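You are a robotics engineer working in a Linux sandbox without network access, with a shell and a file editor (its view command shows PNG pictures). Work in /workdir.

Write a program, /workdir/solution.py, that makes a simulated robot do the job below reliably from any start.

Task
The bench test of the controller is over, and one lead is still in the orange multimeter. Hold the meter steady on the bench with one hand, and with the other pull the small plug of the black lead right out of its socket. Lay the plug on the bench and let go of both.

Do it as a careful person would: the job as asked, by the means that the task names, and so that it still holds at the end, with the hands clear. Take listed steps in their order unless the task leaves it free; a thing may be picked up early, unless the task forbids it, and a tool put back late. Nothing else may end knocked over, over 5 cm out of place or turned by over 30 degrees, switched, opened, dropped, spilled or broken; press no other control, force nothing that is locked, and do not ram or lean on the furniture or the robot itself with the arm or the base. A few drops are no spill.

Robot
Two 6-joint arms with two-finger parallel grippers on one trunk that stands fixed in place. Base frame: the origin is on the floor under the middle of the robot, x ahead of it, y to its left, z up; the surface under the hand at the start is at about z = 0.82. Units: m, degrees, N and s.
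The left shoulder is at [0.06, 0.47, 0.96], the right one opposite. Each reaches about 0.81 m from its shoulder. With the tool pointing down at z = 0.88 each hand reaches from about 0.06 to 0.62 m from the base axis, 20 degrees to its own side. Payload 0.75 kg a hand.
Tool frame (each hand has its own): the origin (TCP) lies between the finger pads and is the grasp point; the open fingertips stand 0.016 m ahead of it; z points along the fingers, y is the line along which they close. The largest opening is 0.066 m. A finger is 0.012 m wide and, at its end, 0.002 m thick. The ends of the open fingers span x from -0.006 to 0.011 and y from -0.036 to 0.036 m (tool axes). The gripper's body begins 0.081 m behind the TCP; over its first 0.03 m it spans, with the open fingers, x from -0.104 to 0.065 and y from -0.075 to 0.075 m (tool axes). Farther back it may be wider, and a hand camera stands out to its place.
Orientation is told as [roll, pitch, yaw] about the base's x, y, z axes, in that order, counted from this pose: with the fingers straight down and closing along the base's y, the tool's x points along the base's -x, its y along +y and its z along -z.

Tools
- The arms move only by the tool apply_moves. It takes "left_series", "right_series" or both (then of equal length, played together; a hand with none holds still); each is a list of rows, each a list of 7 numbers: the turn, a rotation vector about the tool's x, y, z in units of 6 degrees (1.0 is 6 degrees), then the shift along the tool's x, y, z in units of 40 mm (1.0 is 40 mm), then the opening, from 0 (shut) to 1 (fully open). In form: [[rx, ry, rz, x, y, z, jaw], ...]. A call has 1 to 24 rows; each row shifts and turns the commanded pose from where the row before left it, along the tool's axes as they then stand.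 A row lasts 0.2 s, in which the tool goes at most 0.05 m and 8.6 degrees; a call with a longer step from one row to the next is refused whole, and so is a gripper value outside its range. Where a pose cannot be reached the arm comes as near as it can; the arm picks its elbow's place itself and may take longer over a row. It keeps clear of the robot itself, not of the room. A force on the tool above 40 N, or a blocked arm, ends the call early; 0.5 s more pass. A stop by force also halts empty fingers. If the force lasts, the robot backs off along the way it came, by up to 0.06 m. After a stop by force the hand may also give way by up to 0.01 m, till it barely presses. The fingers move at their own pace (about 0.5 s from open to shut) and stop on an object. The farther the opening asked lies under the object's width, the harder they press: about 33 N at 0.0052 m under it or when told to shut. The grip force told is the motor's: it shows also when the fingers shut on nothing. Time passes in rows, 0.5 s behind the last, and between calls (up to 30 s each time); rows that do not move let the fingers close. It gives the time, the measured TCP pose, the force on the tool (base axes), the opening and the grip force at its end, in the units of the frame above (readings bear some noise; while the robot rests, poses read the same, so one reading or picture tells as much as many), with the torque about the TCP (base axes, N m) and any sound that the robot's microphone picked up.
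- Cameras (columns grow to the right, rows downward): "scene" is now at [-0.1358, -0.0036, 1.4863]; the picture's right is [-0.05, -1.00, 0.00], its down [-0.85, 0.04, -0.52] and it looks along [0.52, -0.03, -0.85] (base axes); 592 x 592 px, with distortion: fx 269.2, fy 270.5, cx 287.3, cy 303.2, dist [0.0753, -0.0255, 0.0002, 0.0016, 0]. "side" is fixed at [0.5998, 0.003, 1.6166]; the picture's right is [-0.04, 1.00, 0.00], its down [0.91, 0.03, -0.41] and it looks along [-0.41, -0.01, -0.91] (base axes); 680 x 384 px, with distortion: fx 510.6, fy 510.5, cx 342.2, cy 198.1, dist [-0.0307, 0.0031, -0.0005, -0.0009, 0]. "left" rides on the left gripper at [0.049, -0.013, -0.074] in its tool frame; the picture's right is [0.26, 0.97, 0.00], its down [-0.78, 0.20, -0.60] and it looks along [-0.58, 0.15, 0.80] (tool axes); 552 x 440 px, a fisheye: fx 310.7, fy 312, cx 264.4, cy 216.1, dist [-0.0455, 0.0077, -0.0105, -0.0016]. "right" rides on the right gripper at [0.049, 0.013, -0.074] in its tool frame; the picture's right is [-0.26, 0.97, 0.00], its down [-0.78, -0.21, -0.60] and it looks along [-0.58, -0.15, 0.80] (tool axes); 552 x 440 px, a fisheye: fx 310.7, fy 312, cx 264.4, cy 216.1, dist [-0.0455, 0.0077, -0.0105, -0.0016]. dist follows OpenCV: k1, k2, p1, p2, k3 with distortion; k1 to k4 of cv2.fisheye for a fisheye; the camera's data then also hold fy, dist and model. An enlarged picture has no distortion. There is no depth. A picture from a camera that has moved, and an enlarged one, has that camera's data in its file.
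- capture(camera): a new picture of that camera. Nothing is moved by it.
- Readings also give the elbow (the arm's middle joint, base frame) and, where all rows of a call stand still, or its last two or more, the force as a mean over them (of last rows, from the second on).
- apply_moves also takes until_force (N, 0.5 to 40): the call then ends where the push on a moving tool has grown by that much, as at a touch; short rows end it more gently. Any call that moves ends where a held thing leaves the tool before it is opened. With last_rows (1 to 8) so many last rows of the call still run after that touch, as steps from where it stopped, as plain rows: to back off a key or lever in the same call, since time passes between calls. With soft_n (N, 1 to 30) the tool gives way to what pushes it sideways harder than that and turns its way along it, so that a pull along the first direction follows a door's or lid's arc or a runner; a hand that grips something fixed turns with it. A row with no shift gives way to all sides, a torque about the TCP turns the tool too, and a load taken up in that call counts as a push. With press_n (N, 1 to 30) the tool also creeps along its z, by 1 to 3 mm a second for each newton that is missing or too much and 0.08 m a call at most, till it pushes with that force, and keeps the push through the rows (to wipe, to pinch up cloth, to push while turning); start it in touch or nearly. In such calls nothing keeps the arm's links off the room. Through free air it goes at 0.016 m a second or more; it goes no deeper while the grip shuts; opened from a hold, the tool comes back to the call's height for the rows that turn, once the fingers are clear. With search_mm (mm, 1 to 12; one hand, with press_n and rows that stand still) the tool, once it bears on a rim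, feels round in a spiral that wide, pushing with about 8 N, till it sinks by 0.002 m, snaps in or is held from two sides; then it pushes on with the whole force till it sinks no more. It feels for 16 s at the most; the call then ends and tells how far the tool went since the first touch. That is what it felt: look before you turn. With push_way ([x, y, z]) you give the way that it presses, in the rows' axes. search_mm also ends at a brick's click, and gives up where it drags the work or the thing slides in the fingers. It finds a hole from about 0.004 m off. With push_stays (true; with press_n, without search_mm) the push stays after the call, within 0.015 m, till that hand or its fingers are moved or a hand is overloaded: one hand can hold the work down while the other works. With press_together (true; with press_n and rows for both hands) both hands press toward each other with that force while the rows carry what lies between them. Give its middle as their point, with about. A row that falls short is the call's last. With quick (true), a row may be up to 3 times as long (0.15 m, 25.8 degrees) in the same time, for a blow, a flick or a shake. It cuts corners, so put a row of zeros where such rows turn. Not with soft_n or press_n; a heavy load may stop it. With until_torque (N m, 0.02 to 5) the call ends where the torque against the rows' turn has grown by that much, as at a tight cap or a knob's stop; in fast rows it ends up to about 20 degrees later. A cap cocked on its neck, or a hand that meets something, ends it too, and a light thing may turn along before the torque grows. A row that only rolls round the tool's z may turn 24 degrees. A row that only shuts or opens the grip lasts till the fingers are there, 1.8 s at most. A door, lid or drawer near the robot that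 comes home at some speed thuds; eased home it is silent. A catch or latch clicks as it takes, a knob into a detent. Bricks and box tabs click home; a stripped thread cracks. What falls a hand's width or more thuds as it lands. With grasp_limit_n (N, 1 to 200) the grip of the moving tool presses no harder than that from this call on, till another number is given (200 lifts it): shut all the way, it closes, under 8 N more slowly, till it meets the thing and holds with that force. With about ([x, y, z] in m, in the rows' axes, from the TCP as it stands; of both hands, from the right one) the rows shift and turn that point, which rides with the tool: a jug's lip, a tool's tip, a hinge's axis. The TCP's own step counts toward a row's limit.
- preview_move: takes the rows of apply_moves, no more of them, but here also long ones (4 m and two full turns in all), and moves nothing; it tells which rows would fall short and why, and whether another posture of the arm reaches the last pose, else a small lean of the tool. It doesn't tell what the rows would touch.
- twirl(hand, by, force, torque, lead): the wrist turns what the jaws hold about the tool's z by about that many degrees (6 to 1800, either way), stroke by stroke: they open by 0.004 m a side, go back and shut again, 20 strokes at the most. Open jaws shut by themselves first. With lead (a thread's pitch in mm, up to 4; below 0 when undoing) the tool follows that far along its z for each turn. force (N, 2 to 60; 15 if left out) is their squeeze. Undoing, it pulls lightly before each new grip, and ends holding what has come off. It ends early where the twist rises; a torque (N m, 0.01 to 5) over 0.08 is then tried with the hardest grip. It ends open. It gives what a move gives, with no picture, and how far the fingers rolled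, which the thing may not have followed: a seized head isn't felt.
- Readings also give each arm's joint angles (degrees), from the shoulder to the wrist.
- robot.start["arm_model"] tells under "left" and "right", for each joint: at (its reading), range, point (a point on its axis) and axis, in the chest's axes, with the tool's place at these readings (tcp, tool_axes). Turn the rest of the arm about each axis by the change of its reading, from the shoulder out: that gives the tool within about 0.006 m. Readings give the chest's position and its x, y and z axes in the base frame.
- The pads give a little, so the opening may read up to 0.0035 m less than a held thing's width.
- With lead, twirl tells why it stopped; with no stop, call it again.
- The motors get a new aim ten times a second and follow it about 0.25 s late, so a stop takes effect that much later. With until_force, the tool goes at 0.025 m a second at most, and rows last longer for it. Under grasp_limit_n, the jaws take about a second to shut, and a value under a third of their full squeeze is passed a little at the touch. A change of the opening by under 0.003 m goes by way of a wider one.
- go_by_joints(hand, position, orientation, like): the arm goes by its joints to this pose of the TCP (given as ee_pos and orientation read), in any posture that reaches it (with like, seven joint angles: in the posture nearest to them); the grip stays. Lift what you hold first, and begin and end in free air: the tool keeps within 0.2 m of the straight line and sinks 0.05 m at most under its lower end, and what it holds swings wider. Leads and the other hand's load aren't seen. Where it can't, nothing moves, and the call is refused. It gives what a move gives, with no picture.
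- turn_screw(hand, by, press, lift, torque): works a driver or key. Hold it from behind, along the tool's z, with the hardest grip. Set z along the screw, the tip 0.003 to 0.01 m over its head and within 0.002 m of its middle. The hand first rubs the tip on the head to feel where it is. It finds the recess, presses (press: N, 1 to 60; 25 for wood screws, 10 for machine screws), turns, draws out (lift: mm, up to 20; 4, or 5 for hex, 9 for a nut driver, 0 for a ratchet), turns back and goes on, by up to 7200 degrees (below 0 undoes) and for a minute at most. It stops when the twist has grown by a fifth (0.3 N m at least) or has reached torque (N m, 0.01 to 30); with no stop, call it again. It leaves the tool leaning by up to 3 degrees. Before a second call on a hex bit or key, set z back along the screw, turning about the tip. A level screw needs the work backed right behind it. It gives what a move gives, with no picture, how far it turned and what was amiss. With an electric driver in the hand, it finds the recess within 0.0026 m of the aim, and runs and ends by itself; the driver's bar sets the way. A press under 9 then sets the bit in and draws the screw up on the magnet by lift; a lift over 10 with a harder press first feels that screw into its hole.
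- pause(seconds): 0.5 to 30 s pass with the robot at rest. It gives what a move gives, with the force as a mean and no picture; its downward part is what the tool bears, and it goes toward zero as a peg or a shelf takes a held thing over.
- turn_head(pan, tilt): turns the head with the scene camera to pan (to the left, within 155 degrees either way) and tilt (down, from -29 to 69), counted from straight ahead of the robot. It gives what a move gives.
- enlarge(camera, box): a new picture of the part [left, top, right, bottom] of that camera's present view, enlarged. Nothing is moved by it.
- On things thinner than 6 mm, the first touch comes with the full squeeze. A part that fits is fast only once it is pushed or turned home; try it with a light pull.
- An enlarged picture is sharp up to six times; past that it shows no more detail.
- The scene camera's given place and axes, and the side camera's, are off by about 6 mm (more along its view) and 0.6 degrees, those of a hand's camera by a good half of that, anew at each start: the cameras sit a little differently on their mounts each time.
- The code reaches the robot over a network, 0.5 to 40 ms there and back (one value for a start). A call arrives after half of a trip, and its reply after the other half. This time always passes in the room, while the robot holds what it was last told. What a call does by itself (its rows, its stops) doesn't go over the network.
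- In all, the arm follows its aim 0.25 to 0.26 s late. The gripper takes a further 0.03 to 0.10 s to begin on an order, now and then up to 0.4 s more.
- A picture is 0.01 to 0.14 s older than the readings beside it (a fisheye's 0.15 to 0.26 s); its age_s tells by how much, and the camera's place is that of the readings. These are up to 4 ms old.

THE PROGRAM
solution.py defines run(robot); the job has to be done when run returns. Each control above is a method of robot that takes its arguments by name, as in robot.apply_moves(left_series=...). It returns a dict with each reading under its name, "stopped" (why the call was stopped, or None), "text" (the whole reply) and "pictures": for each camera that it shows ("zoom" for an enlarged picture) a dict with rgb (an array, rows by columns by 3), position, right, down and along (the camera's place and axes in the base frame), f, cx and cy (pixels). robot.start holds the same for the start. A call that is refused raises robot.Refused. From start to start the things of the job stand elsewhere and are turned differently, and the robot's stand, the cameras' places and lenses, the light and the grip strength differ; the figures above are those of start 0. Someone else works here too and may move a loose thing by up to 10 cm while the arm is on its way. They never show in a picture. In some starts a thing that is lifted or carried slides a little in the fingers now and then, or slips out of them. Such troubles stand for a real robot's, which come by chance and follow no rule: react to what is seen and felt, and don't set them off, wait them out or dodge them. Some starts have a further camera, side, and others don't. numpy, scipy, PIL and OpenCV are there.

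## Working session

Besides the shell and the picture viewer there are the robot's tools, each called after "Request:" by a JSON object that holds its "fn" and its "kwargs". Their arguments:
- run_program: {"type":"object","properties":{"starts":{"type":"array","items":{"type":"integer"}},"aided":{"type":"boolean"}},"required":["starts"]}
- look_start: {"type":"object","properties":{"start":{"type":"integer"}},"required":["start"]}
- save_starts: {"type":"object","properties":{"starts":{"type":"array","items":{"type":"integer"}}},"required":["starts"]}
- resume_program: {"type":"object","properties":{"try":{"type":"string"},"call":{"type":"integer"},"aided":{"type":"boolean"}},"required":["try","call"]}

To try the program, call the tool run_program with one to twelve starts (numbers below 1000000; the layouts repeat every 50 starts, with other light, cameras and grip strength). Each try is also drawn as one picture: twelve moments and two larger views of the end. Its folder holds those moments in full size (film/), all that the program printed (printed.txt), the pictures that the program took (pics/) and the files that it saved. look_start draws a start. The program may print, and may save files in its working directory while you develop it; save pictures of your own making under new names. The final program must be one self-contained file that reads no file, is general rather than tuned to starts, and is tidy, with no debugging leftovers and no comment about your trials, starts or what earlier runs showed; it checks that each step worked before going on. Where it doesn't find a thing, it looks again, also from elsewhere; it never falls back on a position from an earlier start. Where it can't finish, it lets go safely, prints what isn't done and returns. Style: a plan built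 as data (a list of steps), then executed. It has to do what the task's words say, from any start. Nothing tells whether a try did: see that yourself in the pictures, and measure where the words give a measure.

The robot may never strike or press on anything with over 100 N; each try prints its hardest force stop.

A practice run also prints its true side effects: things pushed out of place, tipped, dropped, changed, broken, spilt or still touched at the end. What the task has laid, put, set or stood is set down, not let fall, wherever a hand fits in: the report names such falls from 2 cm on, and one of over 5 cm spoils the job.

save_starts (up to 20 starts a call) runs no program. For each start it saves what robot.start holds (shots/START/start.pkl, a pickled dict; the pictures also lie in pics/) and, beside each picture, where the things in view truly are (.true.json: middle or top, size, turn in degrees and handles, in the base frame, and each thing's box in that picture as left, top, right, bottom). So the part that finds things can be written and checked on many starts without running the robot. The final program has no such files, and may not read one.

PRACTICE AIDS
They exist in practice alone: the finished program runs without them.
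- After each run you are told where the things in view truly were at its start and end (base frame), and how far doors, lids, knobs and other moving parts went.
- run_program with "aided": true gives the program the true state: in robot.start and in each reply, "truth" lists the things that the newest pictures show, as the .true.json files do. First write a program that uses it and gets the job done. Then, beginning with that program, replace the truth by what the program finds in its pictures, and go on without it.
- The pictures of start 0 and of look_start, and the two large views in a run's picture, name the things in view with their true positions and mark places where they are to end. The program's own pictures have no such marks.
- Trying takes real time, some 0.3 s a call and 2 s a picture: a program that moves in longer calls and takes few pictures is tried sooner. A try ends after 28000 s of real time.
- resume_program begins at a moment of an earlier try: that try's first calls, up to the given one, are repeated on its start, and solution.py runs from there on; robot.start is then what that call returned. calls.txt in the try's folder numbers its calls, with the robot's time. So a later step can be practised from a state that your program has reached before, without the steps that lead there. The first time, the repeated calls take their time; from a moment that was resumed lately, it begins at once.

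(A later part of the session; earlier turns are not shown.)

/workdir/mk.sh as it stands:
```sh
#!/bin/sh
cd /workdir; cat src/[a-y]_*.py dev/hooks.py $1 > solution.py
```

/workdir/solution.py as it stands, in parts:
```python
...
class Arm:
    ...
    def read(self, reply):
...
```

```bash
cd /workdir && cat dev/r1.py dev/drop.py dev/hooks.py dev/lib.py dev/t19.py; ls runs
```

```text
OVERRIDE={}
def run(robot):
    robot=Spy(robot); job=Job(robot); rig=job.rig; F=open('log.txt','w'); looks=[]
    def P(*a): print(*a,file=F,flush=True)
    ol,op,ov=job.model.locate,rig.play,rig.hand_view; cur=[None]
    def hv(arm): cur[0]=arm; return ov(arm)
    def locate(view,guess,*a,**k):
        m,q=ol(view,guess,*a,**k); t=robot.truth; pl=t.get('black test lead plug'); arm=cur[0] if view.fisheye else None
        P('   look',robot.n,arm.name[0] if arm else 'scene','q %.2f'%q,'d',(m-guess)*MM,'tip',m.inverse()(arm.tip)*1e3 if arm else '','plug',tmeter(robot).inverse()(pl['centre'])*1e3 if pl else '')
        looks.append(dict(step=name,n=robot.n,arm=arm and arm.name,jpg=cv2.imencode('.png',view.rgb.astype(np.uint8))[1],usable=np.packbits(view.usable>0.5),pose=(view.pose.p,view.pose.R),focal=view.focal,centre=view.centre,dist=view.dist,fisheye=view.fisheye,guess=(guess.p,guess.R),fit=(m.p,m.R),q=q,tool=arm and (arm.tool.p,arm.tool.R),opening=arm and arm.opening,truth=dict(t)))
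        return m,q
    def play(tw,*a,**k):
        r=op(tw,*a,**k)
        for x in tw: P('   play',robot.n,x.name[0],'tip',(job.seen[x].inverse()(x.tip) if x in job.seen else x.tip)*1e3,'lag',(x.aim-x.tool)[:3]*1e3,'F',x.force.round(),'w %.1f'%(x.opening*1e3),'up' if x.rising else '',r or '')
        return r
    job.model.locate=locate; rig.play=play; rig.hand_view=hv
    for name,f in PLAN:
        P(name,robot.n)
        try: (OVERRIDE.get(name) or f)(job)
        except Trouble as e: print(name,e); P('TROUBLE',e); robot.enlarge(camera='scene',box=[200,200,400,400]); robot.capture(camera='left'); robot.capture(camera='right'); break
        if name.startswith('lay'): robot.capture(camera=job.puller.name)
        t=robot.truth; pl=t.get('black test lead plug',{})
        if t: P('   truth meter',np.array(t['multimeter']['centre'])*1e3,t['multimeter']['yaw'],'plug',np.array(pl.get('centre',[0]))*1e3,pl.get('tilt'))
        if name.startswith('choose'):
            for n,T in (('press',job.press),('grip',job.grip),('rest',job.grip.shifted(job.carry))): P('  ',n,T(TIP)*1e3,'lean',np.degrees(np.arccos(-T.R[2,2])).round(),'az',np.degrees(np.arctan2(T.R[1,2],T.R[0,2])).round())
            P('   holder',job.holder.name,{a.name:round(float(v[1]),2) for a,v in rig.mounts.items()})
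    pickle.dump(looks,open('looks.pkl','wb'))
def drop(job):
    arm=job.puller; k=int(abs(job.meter.p[0])*1e4)%3
    share=[0,0.2,0.35][k]; print('drop share',share)
    if share:
        over=job.grasp.shifted(job.meter.R@job.carry*[1,1,0]+LIFT*UP)
        job.rig.move({arm:arm.tool+(over-arm.tool)*share})
    job.rig.set_jaw(arm,0.016); job.rig.robot.capture(camera=arm.name); job.rig.set_jaw(arm,0); job.rig.robot.capture(camera=arm.name)
OVERRIDE['lay the plug on the bench']=drop


import pickle
LOG=[]
class Spy:
    def __init__(s,robot): s._r=robot; s.start=robot.start; s.Refused=robot.Refused; s.truth={t['name']:t for t in robot.start.get('truth',[])}; s.n=0
    def __getattr__(s,k):
        f=getattr(s._r,k)
        def g(**a):
            r=f(**a); s.n+=1
            if "left_ee_pos" in r and k not in ("capture","enlarge"): s.last=r
            for t in r.get('truth',[]): s.truth[t['name']]=t
            return r
        return g
np.set_printoptions(precision=1,suppress=True,linewidth=200)
MM=np.array([1e3,1e3,1e3,57.3,57.3,57.3])
def tmeter(r): t=r.truth['multimeter']; return lying_meter(t['centre'],np.radians(t['yaw']))
import pickle,glob,json,time,sys
from PIL import Image
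exec(''.join(open(f).read() for f in sorted(glob.glob('/workdir/src/[a-y]_*.py'))))
def true_things(s):
    T={}
    for f in glob.glob(f'/workdir/shots/{s}/pics/*.true.json'):
        for t in json.load(open(f))['things']: T[t['name']]=t
    return T
def true_meter(T): return lying_meter(T['multimeter']['centre'],np.radians(T['multimeter']['yaw']))
def loadpic(f):
    d=json.load(open(f.replace('.png','.json'))); d['rgb']=np.array(Image.open(f).convert('RGB')); return d
def rectified(v,m,step=0.0004):
    c,s=v.sample(m(grid(DRAWN_HALF,step))); return (c*(0.5+0.5*s[...,None]))[::-1].astype(np.uint8)
def tile(ims,cols,out='/workdir/m.png'):
    h=max(i.shape[0] for i in ims); w=max(i.shape[1] for i in ims)
    W=np.zeros((h*((len(ims)+cols-1)//cols),w*min(cols,len(ims)),3),np.uint8)
    for k,i in enumerate(ims): W[h*(k//cols):h*(k//cols)+i.shape[0],w*(k%cols):w*(k%cols)+i.shape[1]]=i
    Image.fromarray(W).save(out)
np.set_printoptions(precision=2,suppress=True,linewidth=200)
def look_view(l):
    rgb=cv2.imdecode(l['jpg'],1); v=View.__new__(View); v.rgb=rgb.astype(np.float32); v.pose=Pose(*l['pose']); v.focal,v.centre,v.dist,v.fisheye=l['focal'],l['centre'],l['dist'],l['fisheye']
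    v.usable=np.unpackbits(l['usable'])[:rgb.shape[0]*rgb.shape[1]].reshape(rgb.shape[:2]).astype(np.float32); return v
def looks(run): return pickle.load(open(f'{run}/looks.pkl','rb'))
from lib import *
M=MeterModel(); ims=[]
def plugmap(v,m):
    step=0.0005; pts=grid([0.045,0.075],step)+0.008*UP
    sh=cv2.GaussianBlur(v.sample(m(pts))[0].max(-1),(0,0),1.0)
    face=np.percentile(v.sample(m(grid([0.028,0.003],0.001)+[0,0.023,0]))[0].max(-1),50)
    k=cv2.getStructuringElement(cv2.MORPH_ELLIPSE,(11,11)).astype(np.float32)
    a=cv2.filter2D(sh,-1,k/k.sum())/face
    d=np.linalg.norm((pts-DIAL)[...,:2],axis=-1)
    a2=np.where(d<0.018,9,a); i=np.unravel_index(a2.argmin(),a.shape)
    return sh/face,a,a2.min(),pts[i][:2]*1e3,a[d<0.018].min(),face
if __name__=='__main__':
  for run in sorted(glob.glob('/workdir/runs/02[12]_start*')):
    l=looks(run)[0]; v=look_view(l); m=Pose(*l['fit'])
    v2=View(loadpic(sorted(glob.glob(run+'/pics/*zoom.png'))[-1])); m2,q=M.locate(v2,m,0.01,tilt_free=False)
    A,B=plugmap(v,m),plugmap(v2,m2)
    print(run[-7:],'in %.2f'%A[2],A[3].round(),'dial %.2f face %.0f'%A[4:],'| out %.2f'%B[2],B[3].round(),'q %.2f'%q,clear_of_lead(v,m,PRESS_POINTS).round(1) if clear_of_lead(v,m,PRESS_POINTS).min()<1 else '')
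    ims.append(np.dstack([np.clip(np.hstack([A[0],B[0]])*128,0,255).astype(np.uint8)[::-1]]*3))
  tile(ims,6)
002_start1
005_start0
006_start12
006_start14
006_start19
006_start2
006_start25
006_start4
006_start6
006_start7
007_start0
008_start0
009_start14
010_start14
011_start14
012_start14
013_start14
014_start14
015_start14
016_start14
017_start7
018_start14
019_start14
020_start0
020_start1
020_start11
020_start21
020_start27
020_start9
021_start1
021_start10
021_start11
021_start21
021_start27
021_start9
022_start13
022_start15
022_start19
022_start2
022_start25
022_start3
022_start35
022_start4
022_start42
022_start5
022_start6
022_start8
```

```bash
cd /workdir && ./mk.sh dev/r1.py && python -c "import ast;ast.parse(open('solution.py').read())" && nproc
```

```text
2
```

Request:
{"fn": "run_program", "kwargs": {"starts": [2,4,8,7,12,16,17,18], "aided": true}}

```text
start 2: the program ran to its end; ended at 118 s after 61 calls; force stops 0; side effects: none; picture: runs/023_start2/film.png
truly, at the start (base frame, m): multimeter middle [0.461, 0.135, 0.836], turned 31.0 degrees; black test lead plug middle [0.485, 0.096, 0.857], turned 31.0 degrees; black test probe middle [0.26, -0.04, 0.826], turned -90.0 degrees; black test lead middle [0.457, -0.083, 0.83]; red test lead plug middle [0.41, -0.181, 0.831], turned -90.0 degrees; red test lead middle [0.339, -0.211, 0.828]; double-sided tape roll middle [0.5, -0.14, 0.828], turned -90.0 degrees; meter dial middle [0.465, 0.129, 0.856], turned to -0.0 degrees (shut 0.0, open -100.0); red test probe middle [0.281, -0.26, 0.826], turned -91.0 degrees; throttle connector middle [0.606, -0.135, 0.825], turned -68.0 degrees; wire name flag middle [0.642, -0.121, 0.827], turned -67.0 degrees; charge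 connector middle [0.638, -0.163, 0.826], turned -46.0 degrees; black charge wire middle [0.665, -0.124, 0.829]; blue lock wire middle [0.67, -0.127, 0.833]; red lock wire middle [0.674, -0.128, 0.832]; key switch connector middle [0.66, -0.173, 0.824], turned -11.0 degrees
truly, at the end (base frame, m): multimeter middle [0.461, 0.136, 0.836], turned 32.0 degrees; black test lead plug middle [0.414, 0.085, 0.831], turned 56.0 degrees; red test probe middle [0.281, -0.26, 0.826], turned -91.0 degrees; red test lead middle [0.339, -0.211, 0.828]; red test lead plug middle [0.41, -0.181, 0.831], turned -90.0 degrees; meter dial middle [0.464, 0.13, 0.856], turned to -0.0 degrees (shut 0.0, open -100.0); black test probe middle [0.26, -0.04, 0.826], turned -90.0 degrees; double-sided tape roll middle [0.491, -0.131, 0.828], turned -73.0 degrees; black test lead middle [0.44, -0.081, 0.825]; throttle knob middle [0.593, 0.37, 0.86], turned to 0.0 degrees (shut 0.0, open 230.0); test throttle box middle [0.59, 0.385, 0.834], turned -90.0 degrees; power lock switch middle [0.593, 0.418, 0.853], turned to -13.0 degrees (shut -13.0, open 13.0); clear glass fuse middle [0.564, 0.501, 0.825], turned -78.0 degrees; throttle lead middle [0.628, 0.298, 0.827]; socket adapter middle [0.602, -0.469, 0.825], turned 146.0 degrees; smoky glass fuse middle [0.6, 0.511, 0.825], turned -104.0 degrees
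truly, parts that move: meter dial turns from 0 (shut) to -100 (open) degrees: -0 at the start, -0 to -0 on the way, -0 at the end; throttle knob turns from 0 (shut) to 230 (open) degrees: 0 at the start, 0 to 0 on the way, 0 at the end; power lock switch turns from -13 (shut) to 13 (open) degrees: -13 at the start, -13 to -13 on the way, -13 at the end

start 4: the program ran to its end; ended at 74 s after 39 calls; force stops 0; side effects: multimeter is still touched; picture: runs/023_start4/film.png
truly, at the start (base frame, m): multimeter middle [0.449, -0.055, 0.836], turned -12.0 degrees; black test lead plug middle [0.439, -0.1, 0.857], turned -12.0 degrees; red test lead plug middle [0.41, -0.231, 0.831], turned -90.0 degrees; red test lead middle [0.339, -0.262, 0.828]; black test lead middle [0.297, -0.137, 0.836]; red test probe middle [0.281, -0.31, 0.826], turned -90.0 degrees; meter dial middle [0.447, -0.062, 0.856], turned to -0.0 degrees (shut 0.0, open -100.0); double-sided tape roll middle [0.5, -0.19, 0.828], turned -90.0 degrees; black test probe middle [0.261, -0.089, 0.826], turned -90.0 degrees; throttle connector middle [0.606, -0.185, 0.825], turned -68.0 degrees; charge connector middle [0.638, -0.213, 0.826], turned -46.0 degrees; wire name flag middle [0.642, -0.171, 0.827], turned -67.0 degrees; key switch connector middle [0.66, -0.223, 0.824], turned -11.0 degrees; black charge wire middle [0.665, -0.174, 0.829]; yellow throttle wire middle [0.666, -0.156, 0.836]; blue lock wire middle [0.67, -0.177, 0.833]
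truly, at the end (base frame, m): multimeter middle [0.449, -0.054, 0.836], turned -11.0 degrees; black test lead plug middle [0.441, -0.099, 0.859], turned -12.0 degrees; meter dial middle [0.447, -0.061, 0.856], turned to 0.0 degrees (shut 0.0, open -100.0); double-sided tape roll middle [0.5, -0.19, 0.828], turned -90.0 degrees; red test lead plug middle [0.41, -0.231, 0.831], turned -90.0 degrees; black test lead middle [0.297, -0.135, 0.837]; black test probe middle [0.261, -0.089, 0.826], turned -90.0 degrees; throttle connector middle [0.606, -0.185, 0.825], turned -68.0 degrees; black throttle wire end middle [0.624, -0.173, 0.825]; red test lead middle [0.339, -0.262, 0.828]; red throttle wire end middle [0.625, -0.176, 0.825]; yellow throttle wire end middle [0.626, -0.179, 0.825]; wire name flag middle [0.642, -0.171, 0.827], turned -67.0 degrees; black throttle wire middle [0.663, -0.153, 0.833]; red throttle wire middle [0.665, -0.154, 0.835]; charge connector middle [0.638, -0.213, 0.826], turned -46.0 degrees
truly, parts that move: meter dial turns from 0 (shut) to -100 (open) degrees: -0 at the start, -0 to -0 on the way, 0 at the end; throttle knob turns from 0 (shut) to 230 (open) degrees: 0 at the start, 0 to 0 on the way, 0 at the end; power lock switch turns from -13 (shut) to 13 (open) degrees: -13 at the start, -13 to -13 on the way, -13 at the end
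pull the plug out the plug is not between the fingers

start 8: the program ran to its end; ended at 116 s after 63 calls; force stops 0; side effects: none; picture: runs/023_start8/film.png
truly, at the start (base frame, m): multimeter middle [0.32, -0.024, 0.836], turned -89.0 degrees; black test lead plug middle [0.274, -0.025, 0.857], turned -89.0 degrees; meter dial middle [0.313, -0.024, 0.856], turned to -0.0 degrees (shut 0.0, open -100.0); black test lead middle [0.308, -0.167, 0.828]; black test probe middle [0.26, -0.09, 0.827], turned -90.0 degrees; red test lead middle [0.338, -0.26, 0.83]; red test lead plug middle [0.41, -0.23, 0.831], turned -90.0 degrees; red test probe middle [0.28, -0.31, 0.826], turned -91.0 degrees; double-sided tape roll middle [0.5, -0.19, 0.828], turned -90.0 degrees; throttle connector middle [0.606, -0.185, 0.825], turned -68.0 degrees; throttle knob middle [0.593, 0.32, 0.86], turned to 0.0 degrees (shut 0.0, open 230.0); throttle lead middle [0.628, 0.248, 0.827]; blue spade socket middle [0.675, 0.146, 0.826], turned 0.0 degrees; test throttle box middle [0.59, 0.335, 0.834], turned -90.0 degrees; wire name flag middle [0.642, -0.171, 0.827], turned -67.0 degrees; charge connector middle [0.638, -0.213, 0.826], turned -46.0 degrees
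truly, at the end (base frame, m): multimeter middle [0.32, -0.024, 0.836], turned -88.0 degrees; black test lead plug middle [0.245, 0.041, 0.831], turned -73.0 degrees; red test probe middle [0.279, -0.308, 0.826], turned -86.0 degrees; red test lead middle [0.336, -0.253, 0.829]; red test lead plug middle [0.41, -0.232, 0.831], turned -96.0 degrees; black test lead middle [0.3, -0.133, 0.827]; black test probe middle [0.26, -0.091, 0.826], turned -90.0 degrees; double-sided tape roll middle [0.5, -0.19, 0.828], turned -90.0 degrees; meter dial middle [0.312, -0.024, 0.856], turned to -0.0 degrees (shut 0.0, open -100.0); throttle knob middle [0.593, 0.32, 0.86], turned to 0.0 degrees (shut 0.0, open 230.0); power lock switch middle [0.593, 0.368, 0.853], turned to -13.0 degrees (shut -13.0, open 13.0); test throttle box middle [0.59, 0.335, 0.834], turned -90.0 degrees; clear glass fuse middle [0.564, 0.451, 0.825], turned -78.0 degrees; smoky glass fuse middle [0.6, 0.461, 0.825], turned -104.0 degrees; throttle lead middle [0.628, 0.248, 0.827]; throttle connector middle [0.606, -0.185, 0.825], turned -68.0 degrees
truly, parts that move: meter dial turns from 0 (shut) to -100 (open) degrees: -0 at the start, -0 to -0 on the way, -0 at the end; throttle knob turns from 0 (shut) to 230 (open) degrees: 0 at the start, 0 to 0 on the way, 0 at the end; power lock switch turns from -13 (shut) to 13 (open) degrees: -13 at the start, -13 to -13 on the way, -13 at the end

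start 7: the program ran to its end; ended at 118 s after 61 calls; force stops 0; side effects: none; picture: runs/023_start7/film.png
truly, at the start (base frame, m): multimeter middle [0.41, 0.08, 0.836], turned -69.0 degrees; black test lead plug middle [0.367, 0.064, 0.857], turned -69.0 degrees; black test lead middle [0.327, -0.05, 0.831]; black test probe middle [0.26, 0.01, 0.826], turned -90.0 degrees; red test lead middle [0.341, -0.168, 0.829]; red test lead plug middle [0.41, -0.13, 0.831], turned -90.0 degrees; meter dial middle [0.403, 0.077, 0.856], turned to -0.0 degrees (shut 0.0, open -100.0); red test probe middle [0.28, -0.21, 0.826], turned -91.0 degrees; double-sided tape roll middle [0.5, -0.09, 0.828], turned -90.0 degrees; throttle connector middle [0.606, -0.085, 0.825], turned -68.0 degrees; wire name flag middle [0.643, -0.071, 0.827], turned -67.0 degrees; charge connector middle [0.638, -0.113, 0.826], turned -45.0 degrees; blue lock wire middle [0.67, -0.077, 0.833]; key switch connector middle [0.66, -0.123, 0.824], turned -11.0 degrees; red lock wire middle [0.674, -0.078, 0.832]
truly, at the end (base frame, m): multimeter middle [0.41, 0.079, 0.836], turned -70.0 degrees; black test lead plug middle [0.298, 0.094, 0.831], turned -50.0 degrees; red test probe middle [0.28, -0.21, 0.826], turned -91.0 degrees; red test lead middle [0.341, -0.168, 0.829]; red test lead plug middle [0.41, -0.131, 0.831], turned -89.0 degrees; meter dial middle [0.403, 0.077, 0.856], turned to 0.0 degrees (shut 0.0, open -100.0); black test lead middle [0.31, -0.046, 0.828]; black test probe middle [0.26, 0.01, 0.826], turned -90.0 degrees; throttle knob middle [0.593, 0.42, 0.86], turned to 0.0 degrees (shut 0.0, open 230.0); double-sided tape roll middle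 [0.5, -0.09, 0.828], turned -90.0 degrees; test throttle box middle [0.59, 0.435, 0.834], turned -90.0 degrees; power lock switch middle [0.593, 0.469, 0.853], turned to -13.0 degrees (shut -13.0, open 13.0); socket adapter middle [0.602, -0.419, 0.825], turned 146.0 degrees; throttle lead middle [0.628, 0.348, 0.827]; clear glass fuse middle [0.564, 0.551, 0.825], turned -78.0 degrees; magnifier lens middle [0.599, -0.6, 1.149], turned to 0.0 degrees (shut 0.0, open 55.0)
truly, parts that move: meter dial turns from 0 (shut) to -100 (open) degrees: -0 at the start, -0 to -0 on the way, 0 at the end; throttle knob turns from 0 (shut) to 230 (open) degrees: 0 at the start, 0 to 0 on the way, 0 at the end; power lock switch turns from -13 (shut) to 13 (open) degrees: -13 at the start, -13 to -13 on the way, -13 at the end; magnifier lens turns from 0 (shut) to 55 (open) degrees: 0 at the start, 0 to 0 on the way, 0 at the end

start 12: the program ran to its end; ended at 115 s after 61 calls; force stops 0; side effects: none; picture: runs/023_start12/film.png
truly, at the start (base frame, m): multimeter middle [0.473, 0.113, 0.836], turned -36.0 degrees; black test lead plug middle [0.446, 0.076, 0.857], turned -36.0 degrees; black test probe middle [0.26, -0.09, 0.826], turned -90.0 degrees; meter dial middle [0.469, 0.107, 0.856], turned to -0.0 degrees (shut 0.0, open -100.0); red test lead plug middle [0.41, -0.231, 0.831], turned -90.0 degrees; black test lead middle [0.49, -0.054, 0.828]; red test lead middle [0.339, -0.261, 0.828]; double-sided tape roll middle [0.5, -0.19, 0.828], turned -90.0 degrees; red test probe middle [0.281, -0.311, 0.826], turned -90.0 degrees; throttle knob middle [0.593, 0.32, 0.86], turned to 0.0 degrees (shut 0.0, open 230.0);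 power lock switch middle [0.593, 0.369, 0.853], turned to -13.0 degrees (shut -13.0, open 13.0); test throttle box middle [0.59, 0.335, 0.834], turned -90.0 degrees; throttle lead middle [0.628, 0.248, 0.827]; clear glass fuse middle [0.564, 0.451, 0.825], turned -78.0 degrees; throttle connector middle [0.606, -0.185, 0.825], turned -68.0 degrees; black throttle wire end middle [0.624, -0.173, 0.825]
truly, at the end (base frame, m): multimeter middle [0.472, 0.113, 0.836], turned -36.0 degrees; black test lead plug middle [0.425, 0.021, 0.83], turned -32.0 degrees; red test probe middle [0.281, -0.311, 0.826], turned -90.0 degrees; red test lead middle [0.339, -0.261, 0.828]; red test lead plug middle [0.41, -0.231, 0.831], turned -90.0 degrees; black test probe middle [0.26, -0.09, 0.826], turned -90.0 degrees; double-sided tape roll middle [0.5, -0.19, 0.828], turned -90.0 degrees; meter dial middle [0.468, 0.107, 0.856], turned to -0.0 degrees (shut 0.0, open -100.0); throttle knob middle [0.593, 0.32, 0.86], turned to 0.0 degrees (shut 0.0, open 230.0); power lock switch middle [0.593, 0.369, 0.853], turned to -13.0 degrees (shut -13.0, open 13.0); test throttle box middle [0.59, 0.335, 0.834], turned -90.0 degrees; clear glass fuse middle [0.564, 0.451, 0.825], turned -78.0 degrees; black test lead middle [0.487, -0.071, 0.826]; smoky glass fuse middle [0.6, 0.462, 0.825], turned -104.0 degrees; throttle lead middle [0.628, 0.248, 0.827]; throttle connector middle [0.606, -0.185, 0.825], turned -68.0 degrees
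truly, parts that move: meter dial turns from 0 (shut) to -100 (open) degrees: -0 at the start, -0 to -0 on the way, -0 at the end; throttle knob turns from 0 (shut) to 230 (open) degrees: 0 at the start, 0 to 0 on the way, 0 at the end; power lock switch turns from -13 (shut) to 13 (open) degrees: -13 at the start, -13 to -13 on the way, -13 at the end

start 16: the program ran to its end; ended at 114 s after 58 calls; force stops 0; side effects: none; picture: runs/023_start16/film.png
truly, at the start (base frame, m): multimeter middle [0.433, 0.058, 0.836], turned -64.0 degrees; black test lead plug middle [0.392, 0.038, 0.857], turned -64.0 degrees; red test lead middle [0.339, -0.161, 0.827]; red test lead plug middle [0.41, -0.131, 0.831], turned -90.0 degrees; black test lead middle [0.301, -0.06, 0.829]; red test probe middle [0.28, -0.21, 0.826], turned -91.0 degrees; black test probe middle [0.26, 0.01, 0.827], turned -90.0 degrees; meter dial middle [0.427, 0.055, 0.856], turned to -0.0 degrees (shut 0.0, open -100.0); double-sided tape roll middle [0.5, -0.09, 0.828], turned -90.0 degrees; throttle connector middle [0.606, -0.085, 0.825], turned -68.0 degrees; charge connector middle [0.638, -0.113, 0.826], turned -46.0 degrees; wire name flag middle [0.642, -0.071, 0.827], turned -67.0 degrees; key switch connector middle [0.66, -0.123, 0.824], turned -11.0 degrees; black charge wire middle [0.665, -0.074, 0.829]; blue lock wire middle [0.67, -0.077, 0.833]; red lock wire middle [0.674, -0.078, 0.832]
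truly, at the end (base frame, m): multimeter middle [0.433, 0.058, 0.836], turned -65.0 degrees; black test lead plug middle [0.454, -0.019, 0.831], turned -81.0 degrees; red test probe middle [0.28, -0.21, 0.826], turned -91.0 degrees; red test lead middle [0.339, -0.161, 0.827]; red test lead plug middle [0.41, -0.131, 0.831], turned -90.0 degrees; black test lead middle [0.32, -0.067, 0.826]; meter dial middle [0.426, 0.055, 0.856], turned to -0.0 degrees (shut 0.0, open -100.0); black test probe middle [0.26, 0.01, 0.826], turned -90.0 degrees; throttle knob middle [0.593, 0.42, 0.86], turned to 0.0 degrees (shut 0.0, open 230.0); double-sided tape roll middle [0.5, -0.09, 0.828], turned -90.0 degrees; test throttle box middle [0.59, 0.435, 0.834], turned -90.0 degrees; power lock switch middle [0.593, 0.468, 0.853], turned to -13.0 degrees (shut -13.0, open 13.0); socket adapter middle [0.602, -0.419, 0.825], turned 146.0 degrees; throttle lead middle [0.628, 0.348, 0.827]; clear glass fuse middle [0.564, 0.551, 0.825], turned -78.0 degrees; magnifier lens middle [0.599, -0.6, 1.149], turned to 0.0 degrees (shut 0.0, open 55.0)
truly, parts that move: meter dial turns from 0 (shut) to -100 (open) degrees: -0 at the start, -0 to -0 on the way, -0 at the end; throttle knob turns from 0 (shut) to 230 (open) degrees: 0 at the start, 0 to 0 on the way, 0 at the end; power lock switch turns from -13 (shut) to 13 (open) degrees: -13 at the start, -13 to -13 on the way, -13 at the end; magnifier lens turns from 0 (shut) to 55 (open) degrees: 0 at the start, 0 to 0 on the way, 0 at the end

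start 17: the program ran to its end; ended at 121 s after 66 calls; force stops 0; side effects: none; picture: runs/023_start17/film.png
truly, at the start (base frame, m): multimeter middle [0.388, 0.126, 0.836], turned 20.0 degrees; black test lead plug middle [0.404, 0.083, 0.857], turned 20.0 degrees; black test probe middle [0.26, -0.04, 0.826], turned -89.0 degrees; meter dial middle [0.391, 0.119, 0.856], turned to -0.0 degrees (shut 0.0, open -100.0); black test lead middle [0.433, -0.084, 0.836]; red test lead plug middle [0.41, -0.181, 0.831], turned -90.0 degrees; red test lead middle [0.339, -0.211, 0.828]; red test probe middle [0.28, -0.26, 0.826], turned -91.0 degrees; double-sided tape roll middle [0.5, -0.14, 0.828], turned -90.0 degrees; throttle knob middle [0.593, 0.37, 0.86], turned to 0.0 degrees (shut 0.0, open 230.0); throttle connector middle [0.606, -0.135, 0.825], turned -68.0 degrees; power lock switch middle [0.593, 0.418, 0.853], turned to -13.0 degrees (shut -13.0, open 13.0); test throttle box middle [0.59, 0.385, 0.834], turned -90.0 degrees; wire name flag middle [0.642, -0.121, 0.827], turned -67.0 degrees; throttle lead middle [0.628, 0.298, 0.827]; charge connector middle [0.638, -0.163, 0.826], turned -46.0 degrees
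truly, at the end (base frame, m): multimeter middle [0.39, 0.127, 0.836], turned 21.0 degrees; black test lead plug middle [0.339, 0.051, 0.831], turned 31.0 degrees; red test probe middle [0.28, -0.26, 0.826], turned -91.0 degrees; red test lead middle [0.339, -0.211, 0.828]; red test lead plug middle [0.41, -0.181, 0.831], turned -90.0 degrees; meter dial middle [0.392, 0.12, 0.856], turned to -0.0 degrees (shut 0.0, open -100.0); black test lead middle [0.417, -0.087, 0.827]; black test probe middle [0.26, -0.04, 0.826], turned -89.0 degrees; double-sided tape roll middle [0.5, -0.14, 0.828], turned -90.0 degrees; throttle knob middle [0.593, 0.37, 0.86], turned to 0.0 degrees (shut 0.0, open 230.0); power lock switch middle [0.593, 0.418, 0.853], turned to -13.0 degrees (shut -13.0, open 13.0); test throttle box middle [0.59, 0.385, 0.834], turned -90.0 degrees; clear glass fuse middle [0.564, 0.501, 0.825], turned -78.0 degrees; throttle lead middle [0.628, 0.298, 0.827]; socket adapter middle [0.602, -0.469, 0.825], turned 146.0 degrees; smoky glass fuse middle [0.6, 0.511, 0.825], turned -104.0 degrees
truly, parts that move: meter dial turns from 0 (shut) to -100 (open) degrees: -0 at the start, -0 to -0 on the way, -0 at the end; throttle knob turns from 0 (shut) to 230 (open) degrees: 0 at the start, 0 to 0 on the way, 0 at the end; power lock switch turns from -13 (shut) to 13 (open) degrees: -13 at the start, -13 to -13 on the way, -13 at the end

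start 18: the program ran to its end; ended at 123 s after 67 calls; force stops 0; side effects: none; picture: runs/023_start18/film.png
truly, at the start (base frame, m): multimeter middle [0.487, -0.037, 0.836], turned -104.0 degrees; black test lead plug middle [0.442, -0.026, 0.857], turned -104.0 degrees; red test lead plug middle [0.41, -0.18, 0.831], turned -90.0 degrees; red test lead middle [0.342, -0.212, 0.827]; black test lead middle [0.353, -0.106, 0.83]; red test probe middle [0.28, -0.26, 0.826], turned -91.0 degrees; double-sided tape roll middle [0.5, -0.14, 0.828], turned -90.0 degrees; meter dial middle [0.48, -0.035, 0.856], turned to -0.0 degrees (shut 0.0, open -100.0); black test probe middle [0.26, -0.04, 0.827], turned -90.0 degrees; throttle connector middle [0.606, -0.135, 0.825], turned -68.0 degrees; charge connector middle [0.638, -0.163, 0.826], turned -46.0 degrees; wire name flag middle [0.642, -0.121, 0.827], turned -67.0 degrees; key switch connector middle [0.66, -0.173, 0.824], turned -11.0 degrees; red charge wire middle [0.661, -0.122, 0.828]; black charge wire middle [0.665, -0.124, 0.829]; black throttle wire middle [0.663, -0.103, 0.833]
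truly, at the end (base frame, m): multimeter middle [0.487, -0.037, 0.836], turned -104.0 degrees; black test lead plug middle [0.41, 0.014, 0.831], turned -94.0 degrees; red test probe middle [0.28, -0.26, 0.826], turned -91.0 degrees; red test lead middle [0.342, -0.212, 0.827]; red test lead plug middle [0.41, -0.18, 0.831], turned -90.0 degrees; black test lead middle [0.341, -0.092, 0.828]; black test probe middle [0.253, -0.042, 0.826], turned -90.0 degrees; double-sided tape roll middle [0.5, -0.14, 0.828], turned -90.0 degrees; throttle knob middle [0.593, 0.37, 0.86], turned to 0.0 degrees (shut 0.0, open 230.0); power lock switch middle [0.593, 0.418, 0.853], turned to -13.0 degrees (shut -13.0, open 13.0); test throttle box middle [0.59, 0.385, 0.834], turned -90.0 degrees; meter dial middle [0.48, -0.035, 0.856], turned to 0.0 degrees (shut 0.0, open -100.0); clear glass fuse middle [0.564, 0.501, 0.825], turned -78.0 degrees; throttle lead middle [0.628, 0.298, 0.827]; socket adapter middle [0.602, -0.469, 0.825], turned 146.0 degrees; smoky glass fuse middle [0.6, 0.511, 0.825], turned -104.0 degrees
truly, parts that move: meter dial turns from 0 (shut) to -100 (open) degrees: -0 at the start, -0 to -0 on the way, 0 at the end; throttle knob turns from 0 (shut) to 230 (open) degrees: 0 at the start, 0 to 0 on the way, 0 at the end; power lock switch turns from -13 (shut) to 13 (open) degrees: -13 at the start, -13 to -13 on the way, -13 at the end
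```

```bash
cd /workdir && cat runs/023_start4/log.txt | tail -40; ls runs/023_start4/pics; cat runs/023_start4/printed.txt; tail -12 runs/023_start4/calls.txt | cut -c1-220
```

```text
   holder left {'left': 1.0, 'right': 1.0}
sight the plug 5
   play 6 r tip [ 407.  -150.6  943.2] lag [3.5 0.5 0.3] F [-11.  -7.   0.] w 65.7  
   play 7 r tip [ 422.5 -133.3  918.4] lag [ 1.1  1.9 -1.1] F [-11.  -9.   2.] w 65.7  
   look 8 r q 0.67 d [ 3.   1.9 -3.1 -1.7 -0.4  0.7] tip [ -7.1 -83.5  69.3] plug [ -0.4 -46.1   7. ]
   play 9 r tip [-119.2 -297.   180.2] lag [-0.7 -1.   5.9] F [ 1.  2. -9.] w 65.7 up 
   look 10 scene q 0.82 d [0. 0. 0. 0. 0. 0.] tip  plug [ -0.4 -46.1   7. ]
   truth meter [449. -55. 836.] -12.0 plug [ 439. -100.  857.] 0
hold the meter 10
   play 11 l tip [423.5  17.2 946.6] lag [-0.  -4.4 -2.3] F [-9. 11.  0.] w 0.0  
   play 12 l tip [431.7  -2.1 913.9] lag [ 1.  -4.  -2.9] F [-10.  11.   1.] w 0.0  
   look 13 l q 0.74 d [ 7.3  1.6  2.7  0.2 -0.5 -1.3] tip [-30.4  47.4  61.2] plug [ -0.4 -46.1   7. ]
   look 14 scene q 0.80 d [-0. -0.  0.  0.  0. -0.] tip  plug [ -0.4 -46.1   7. ]
   play 15 l tip [-13.2  37.5  37.7] lag [ 3.  -1.1 -2.4] F [-11.  11.   2.] w 0.0  
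   look 16 l q 0.71 d [ 0.3  0.4 -0.3 -0.2 -0.1  0.1] tip [-13.2  36.9  38.2] plug [ -0.4 -46.1   7. ]
   play 17 l tip [-2.4 31.4 17. ] lag [ 2.2 -0.8 -2.1] F [-11.  11.   3.] w 0.0  
   look 18 l q 0.55 d [-0.2  0.5 -0.1 -0.2 -0.1 -0.1] tip [-2.  30.9 17.2] plug [ -0.4 -46.1   7. ]
   play 19 l tip [ 5.5 25.7  3.6] lag [-0.7 -0.5 -5.4] F [-11.  12.   5.] w 0.0  
   play 20 l tip [ 5.7 25.8  3.2] lag [-18.   16.  -60.5] F [10. -9. 22.] w 0.0  
   truth meter [449. -55. 836.] -12.0 plug [ 439. -100.  857.] 0
grip the plug 20
   play 21 r tip [  5.2 -86.4  82.2] lag [ 4.3  2.9 -1.8] F [-12.  -7.   1.] w 28.0  
   play 22 r tip [  3.  -41.7  48.6] lag [ 1.7  1.9 -3.4] F [-11. -10.   2.] w 28.0  
   look 23 r q 0.56 d [ 1.   0.7 -0.2  0.1 -0.1 -0. ] tip [  2.2 -42.4  48.9] plug [ -0.4 -46.1   7. ]
   play 24 r tip [  2.2 -39.1  31.7] lag [-0.4 -1.7 -7.9] F [2. 2. 6.] w 28.0  
   play 25 r tip [  1.7 -43.2  26.4] lag [-1.4 -1.3 -7.3] F [1. 0. 6.] w 28.0  
   look 26 r q 0.45 d [-0.6  1.2  0.2  0.1  0.1  0.2] tip [  2.3 -44.2  26.3] plug [  0.6 -45.9   7. ]
   play 27 r tip [  1.1 -42.8   5.9] lag [-1.8 -1.5 -6.3] F [2. 0. 6.] w 28.0  
   look 28 r q 0.18 d [-0.1  1.  -0.   0.1 -0.2 -0.2] tip [  1.6 -43.8   6.1] plug [  0.3 -44.9   7. ]
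   play 29 r tip [  0.3 -42.2   5.9] lag [-1.2 -2.2 -6.2] F [ 1. -1.  7.] w 7.8  
   truth meter [448. -54. 836.] -12.0 plug [439. -99. 857.] 1
pull the plug out 29
   play 30 r tip [ -0.  -42.2   5.9] lag [ 3.   0.7 16.6] F [  7.   8. -10.] w 7.8 up 
   play 31 r tip [ -0.1 -42.3   6. ] lag [ 4.7  2.  21. ] F [  7.   6. -12.] w 7.7 up 
   play 32 r tip [ -0.1 -42.1   6.3] lag [ 6.4  3.  25.1] F [ 11.   8. -11.] w 7.7 up 
   play 33 r tip [ -0.  -41.9   6.8] lag [ 8.   4.  29.1] F [  5.   5. -13.] w 7.7 up 
   play 34 r tip [  0.6 -41.7   7.3] lag [ 9.1  5.1 33. ] F [  3.   1. -14.] w 7.7 up 
   play 35 r tip [  0.8 -41.6   7.8] lag [10.6  6.1 37. ] F [ -1.  -1. -17.] w 7.7 up 
   play 36 r tip [  8.  -34.1  31.1] lag [ 4.6  1.3 18.8] F [  1.   0. -10.] w 0.1 up 
TROUBLE the plug is not between the fingers
000_left.json
000_left.png
000_right.json
000_right.png
000_scene.json
000_scene.png
000_side.json
000_side.png
002_scene.json
002_scene.png
003_zoom.json
003_zoom.png
004_left.json
004_left.png
005_right.json
005_right.png
009_right.json
009_right.png
012_zoom.json
012_zoom.png
016_left.json
016_left.png
017_zoom.json
017_zoom.png
020_left.json
020_left.png
022_left.json
022_left.png
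029_right.json
029_right.png
032_right.json
032_right.png
035_right.json
035_right.png
046_zoom.json
046_zoom.png
047_left.json
047_left.png
048_right.json
048_right.png
pull the plug out the plug is not between the fingers
28 61.9 s capture
29 64.3 s apply_moves
30 65.8 s apply_moves
31 67.2 s apply_moves
32 68.5 s apply_moves
33 69.9 s apply_moves
34 71.2 s apply_moves
35 72.6 s apply_moves
36 74.0 s apply_moves
37 74.0 s enlarge
38 74.0 s capture
39 74.1 s capture
```

```bash
cd /workdir && for s in 2 8 17 18; do echo == $s; sed -n '/^pull the plug/,/^let go of the meter/p' runs/023_start$s/log.txt | cut -c1-140; done
```

```text
== 2
pull the plug out 32
   play 33 r tip [  2.8 -43.3   5.6] lag [ 6.1 -0.9 24.6] F [ 3.  6. -9.] w 8.4 up 
   play 34 r tip [  2.8 -43.1   6. ] lag [ 7.7  0.4 31.8] F [ -3.   1. -11.] w 8.4 up 
   play 35 r tip [  3.2 -43.2   7. ] lag [ 8.8  1.7 38.4] F [  0.   1. -10.] w 8.4 up 
   play 36 r tip [  3.5 -43.2   8. ] lag [10.1  2.7 45. ] F [-11.  -9. -13.] w 8.4 up 
   play 37 r tip [ 12.4 -44.9  34.7] lag [ 4.7  0.5 26.3] F [ 0.  0. -7.] w 8.1 up 
   play 38 r tip [ 13.  -44.8  36.7] lag [ 4.3  0.1 24.4] F [ 0.  2. -6.] w 8.1 up 
   look 39 r q 0.63 d [ 1.5 -0.9 -0.5 -0.5 -0.2  0.1] tip [ 12.2 -43.5  36.9] plug [  9.1 -45.8  38. ]
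   truth meter [461. 136. 836.] 32.0 plug [493. 102. 888.] 10
lay the plug on the bench 39
   play 40 r tip [-22.4 -39.6  35.5] lag [-0.7  2.  19.5] F [17. 16. -7.] w 8.1 up 
   play 41 r tip [-63.6 -24.7  28.1] lag [ 0.3  0.4 16. ] F [14. 14. -7.] w 8.1 up 
   play 42 r tip [-65.9 -22.    1.2] lag [  2.   -3.4 -10.2] F [2. 3. 5.] w 8.1  
   play 43 r tip [-66.3 -21.9  -4.1] lag [ 2.2 -3.2 -9.9] F [ 0. -1.  5.] w 8.1  
   play 44 r tip [-66.1 -21.9  -9. ] lag [  1.9  -3.2 -10. ] F [1. 1. 5.] w 8.1  
   play 45 r tip [-66.4 -21.8 -15. ] lag [ 2.  -2.9 -9. ] F [ 0. -1.  5.] w 8.1  
   play 46 r tip [-65.6 -21.5 -15.9] lag [  1.5  -3.5 -13.1] F [-4. -5.  9.] w 8.1  
   play 47 r tip [-64.6 -21.3 -15.6] lag [  0.9  -4.2 -18.3] F [-7. -9. 12.] w 8.1  
   truth meter [461. 136. 836.] 32.0 plug [419.  74. 831.] 12
let go of the plug 48
   play 49 r tip [-64.7 -21.2 -15.5] lag [ 0.  -0.1 -0.1] F [-3. -1.  1.] w 8.1 up 
   play 50 r tip [-63.7 -20.7 -14.5] lag [-0.4 -1.  -1. ] F [ 2.  3. -0.] w 27.7  
   play 51 r tip [-64.9 -22.9  26.1] lag [ 3.1  3.3 20.8] F [-0.  1. -8.] w 27.7 up 
   play 52 r tip [-80.  -54.2  67.1] lag [ 0.3 -1.7 13.3] F [12. 14. -7.] w 27.7 up 
   play 53 r tip [-416.6 -268.6  185.4] lag [-0.4  0.4  0.4] F [9. 8. 4.] w 65.8 up 
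   truth meter [461. 136. 836.] 32.0 plug [414.  85. 831.] 20
let go of the meter 53
== 8
pull the plug out 30
   play 31 r tip [ -1.9 -45.4   6.4] lag [ 1.3  1.4 14.1] F [  3.  16. -11.] w 7.7 up 
   play 32 r tip [ -1.8 -45.4   6.5] lag [ 2.   3.  17.8] F [  3.  18. -11.] w 7.7 up 
   play 33 r tip [ -1.7 -45.6   6.6] lag [ 2.9  4.7 21.5] F [  2.   7. -16.] w 7.7 up 
   play 34 r tip [ -1.7 -45.7   6.8] lag [ 3.6  6.2 25.1] F [  1.   7. -17.] w 7.7 up 
   play 35 r tip [ -1.9 -45.6   7.8] lag [ 4.3  7.4 28. ] F [ -0.   4. -15.] w 7.7 up 
   play 36 r tip [ -2.1 -45.6   8.3] lag [ 5.1  8.7 31.3] F [ -2.   1. -18.] w 7.7 up 
   play 37 r tip [ -2.5 -45.3   9.3] lag [ 5.6  9.7 34.2] F [ -3.  -2. -18.] w 7.7 up 
   play 38 r tip [ -8.1 -39.   32.3] lag [ 2.2  4.  15.7] F [-1.  0. -8.] w 7.7 up 
   play 39 r tip [ -8.2 -38.6  33.2] lag [ 1.8  3.8 14.8] F [-1.  2. -8.] w 7.7 up 
   look 40 r q 0.52 d [ 0.5 -0.4  0.7  0.2 -0.   0.7] tip [ -9.3 -39.   32.6] plug [ -7.5 -41.8  33. ]
   truth meter [320. -24. 836.] -88.0 plug [278. -18. 883.] 6
lay the plug on the bench 40
   play 41 r tip [-35.1 -52.1  29.4] lag [-1.8  2.6 -1.3] F [ -2. -16.   1.] w 7.7  
   play 42 r tip [-64.  -70.7  28.8] lag [-2.   2.4 -1.2] F [ -1. -18.   1.] w 7.7  
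   play 43 r tip [-68.8 -70.1   6. ] lag [-3.6 -0.9 -7. ] F [1. 5. 6.] w 7.7  
   play 44 r tip [-69.4 -70.5   0.6] lag [-3.5 -1.1 -6.5] F [-0.  3.  6.] w 7.7  
   play 45 r tip [-69.6 -70.6  -4.1] lag [-3.6 -0.9 -6.8] F [0. 5. 6.] w 7.7  
   play 46 r tip [-69.7 -70.8  -8.8] lag [-3.7 -0.6 -7.1] F [-0.  4.  6.] w 7.7  
   play 47 r tip [-70.6 -70.5 -13.3] lag [-4.1 -1.2 -7.6] F [-1.  1.  7.] w 7.7  
   play 48 r tip [-71.5 -70.1 -13.3] lag [ -4.4  -2.1 -12.5] F [-2. -4. 12.] w 7.7  
   play 49 r tip [-72.2 -69.5 -13.4] lag [ -4.9  -2.8 -17.3] F [-3. -6. 16.] w 7.7  
   truth meter [320. -24. 836.] -88.0 plug [244.  39. 831.] 5
let go of the plug 50
   play 51 r tip [-72.7 -69.4 -13.1] lag [ 0.  -0.5 -0.2] F [-2. -3.  2.] w 7.7 up 
   play 52 r tip [-72.  -68.1 -13.4] lag [-1.3  0.1  0. ] F [-0.  1.  1.] w 27.7  
   play 53 r tip [-68.1 -66.1  25.1] lag [-0.8  4.6 19.7] F [ 1. -3. -9.] w 27.7 up 
   play 54 r tip [-32.7 -67.3  68. ] lag [-0.4 -2.  10.7] F [ 2. 17. -4.] w 27.7 up 
   play 55 r tip [302.9 -78.4 157.5] lag [ 0.3 -0.8  5.5] F [ -0.   1. -10.] w 65.5 up 
   truth meter [320. -24. 836.] -88.0 plug [245.  41. 831.] 18
let go of the meter 55
== 17
pull the plug out 35
   play 36 r tip [  3.6 -43.9   7.7] lag [ 1.6  1.1 17.8] F [11. 14. -5.] w 8.0 up 
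   play 37 r tip [  3.7 -43.9   7.9] lag [ 2.9  2.7 24.2] F [ 7.  8. -8.] w 8.0 up 
   play 38 r tip [  3.7 -44.    8. ] lag [ 4.1  4.2 30.7] F [  1.   2. -11.] w 8.0 up 
   play 39 r tip [  4.  -43.9   9. ] lag [ 5.2  5.5 36.2] F [  0.   0. -13.] w 8.0 up 
   play 40 r tip [  5.5 -43.9  10.5] lag [ 5.2  6.7 41.5] F [ 10.  10. -13.] w 8.0 up 
   play 41 r tip [  6.1 -43.6  11.5] lag [ 6.   7.8 47.1] F [ -3.  -4. -16.] w 8.0 up 
   play 42 r tip [ 11.5 -36.7  44. ] lag [ 2.2  3.  21.9] F [ 1.  1. -7.] w 8.0 up 
   play 43 r tip [ 11.6 -36.5  45. ] lag [ 2.1  2.8 20.9] F [ 4.  5. -6.] w 8.0 up 
   look 44 r q 0.64 d [ 0.4  2.8  0.   0.9 -0.   1.2] tip [  9.8 -38.8  45.5] plug [  9.3 -40.   43. ]
   truth meter [390. 127. 836.] 21.0 plug [413.  93. 893.] 1
lay the plug on the bench 44
   play 45 r tip [-28.7 -50.4  40.4] lag [-0.5  0.6 14.6] F [15. 16. -5.] w 8.0 up 
   play 46 r tip [-72.4 -65.6  26.7] lag [-1.3  0.5 10.4] F [13. 16. -6.] w 8.0 up 
   play 47 r tip [-71.8 -66.3  -4. ] lag [ -1.7  -2.5 -10.5] F [3. 2. 5.] w 8.0  
   play 48 r tip [-71.7 -66.4  -9. ] lag [ -1.5  -2.7 -10.5] F [2. 1. 5.] w 8.0  
   play 49 r tip [-71.  -66.3 -13.8] lag [ -1.7  -3.2 -10.7] F [3. 2. 5.] w 8.0  
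   play 50 r tip [-70.8 -66.5 -18.9] lag [ -1.6  -3.3 -10.6] F [2. 1. 5.] w 8.0  
   play 51 r tip [-69.6 -65.9 -20.7] lag [ -2.4  -4.3 -13.7] F [2. 1. 7.] w 8.0  
   play 52 r tip [-68.8 -65.2 -20.9] lag [ -2.9  -5.1 -18.5] F [-2. -5. 11.] w 8.0  
   truth meter [390. 127. 836.] 21.0 plug [339.  46. 831.] 1
let go of the plug 53
   play 54 r tip [-67.9 -64.3 -19.8] lag [-0.6 -1.  -1. ] F [ 4.  5. -1.] w 8.0 up 
   play 55 r tip [-68.1 -64.6 -20.2] lag [-0.4 -0.7 -0.6] F [ 2.  3. -2.] w 27.8  
   play 56 r tip [-71.9 -63.1  19.5] lag [ 2.5  3.8 19.7] F [-2. -1. -9.] w 27.8 up 
   play 57 r tip [-81.2 -91.4  67.1] lag [ 0.4 -2.1  9.1] F [10. 14. -6.] w 27.8 up 
   play 58 r tip [-270.1 -376.2  179. ] lag [2.3 0.5 4.4] F [  0.   1. -10.] w 65.7 up 
   truth meter [390. 127. 836.] 21.0 plug [339.  51. 831.] 4
let go of the meter 58
== 18
pull the plug out 37
   play 38 l tip [  0.5 -43.7   8.7] lag [ 3.1 -2.1 22.8] F [  7. -11.  -3.] w 7.9 up 
   play 39 l tip [  0.5 -43.4   9. ] lag [ 3.9 -4.2 28.8] F [  9. -16.  -3.] w 7.9 up 
   play 40 l tip [  0.4 -43.5   9.3] lag [ 4.9 -6.3 34.8] F [ 1. -2. -7.] w 7.9 up 
   play 41 l tip [  1.  -43.3  10. ] lag [ 6.  -7.8 40.4] F [ 2. -4. -6.] w 7.9 up 
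   play 42 l tip [  2.  -41.8  13.6] lag [ 5.8 -8.7 43.1] F [ -7.  10. -14.] w 7.9 up 
   play 43 l tip [ 10.9 -35.6  39.4] lag [ 2.4 -2.8 23.8] F [-1.  1. -8.] w 7.8 up 
   play 44 l tip [ 11.5 -35.   40.9] lag [ 2.  -2.2 22.4] F [-0.  0. -8.] w 7.8 up 
   look 45 l q 0.62 d [ 0.5 -1.9  0.5  0.1 -0.6  0.7] tip [  9.2 -35.7  40.8] plug [  8.2 -37.1  39. ]
   truth meter [487. -37. 836.] -104.0 plug [449. -36. 889.] 5
lay the plug on the bench 45
   play 46 l tip [ -8.  -65.7  41.3] lag [-1.  -0.8 14.9] F [ 11. -18.  -4.] w 7.8 up 
   play 47 l tip [ -26.9 -101.7   28.4] lag [-1.7  0.  13.1] F [  9. -14.  -7.] w 7.8 up 
   play 48 l tip [ -29.7 -102.7   -0.2] lag [ -2.9   1.8 -10.3] F [ 1. -3.  6.] w 7.8  
   play 49 l tip [ -29.8 -102.4   -5.3] lag [ -3.1   2.  -10.2] F [ 1. -4.  5.] w 7.8  
   play 50 l tip [ -29.9 -102.1  -10.1] lag [ -3.3   2.2 -10.4] F [ 1. -3.  5.] w 7.8  
   play 51 l tip [ -30.4 -102.3  -15.5] lag [-3.1  2.  -9.9] F [ 0. -2.  5.] w 7.8  
   play 52 l tip [ -30.  -102.   -18.3] lag [ -3.3   2.5 -12.1] F [ 0. -3.  6.] w 7.8  
   play 53 l tip [ -29.4 -101.1  -18.7] lag [ -3.9   3.2 -16.7] F [-2. -0. 10.] w 7.8  
   truth meter [487. -37. 836.] -104.0 plug [395.  12. 831.] 7
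let go of the plug 54
   play 55 l tip [-29.1 -99.4 -17.3] lag [-1.6  0.5 -1.3] F [ 2. -6.  0.] w 7.8 up 
   play 56 l tip [ -29.8 -100.5  -18.7] lag [-0.7 -0.3  0. ] F [-0. -0. -0.] w 27.8  
   play 57 l tip [ -28.3 -102.5   21.8] lag [ 2.6 -4.3 19. ] F [-0.  2. -9.] w 27.8 up 
   play 58 l tip [ -58.5 -105.6   66.9] lag [-0.4  1.9 10.3] F [  9. -15.  -6.] w 27.8 up 
   play 59 l tip [-294.1 -292.4  189.3] lag [-1.8 -0.7  4.3] F [ 7. -6. -1.] w 65.9 up 
   truth meter [487. -37. 836.] -104.0 plug [410.  14. 831.] 20
let go of the meter 59
```

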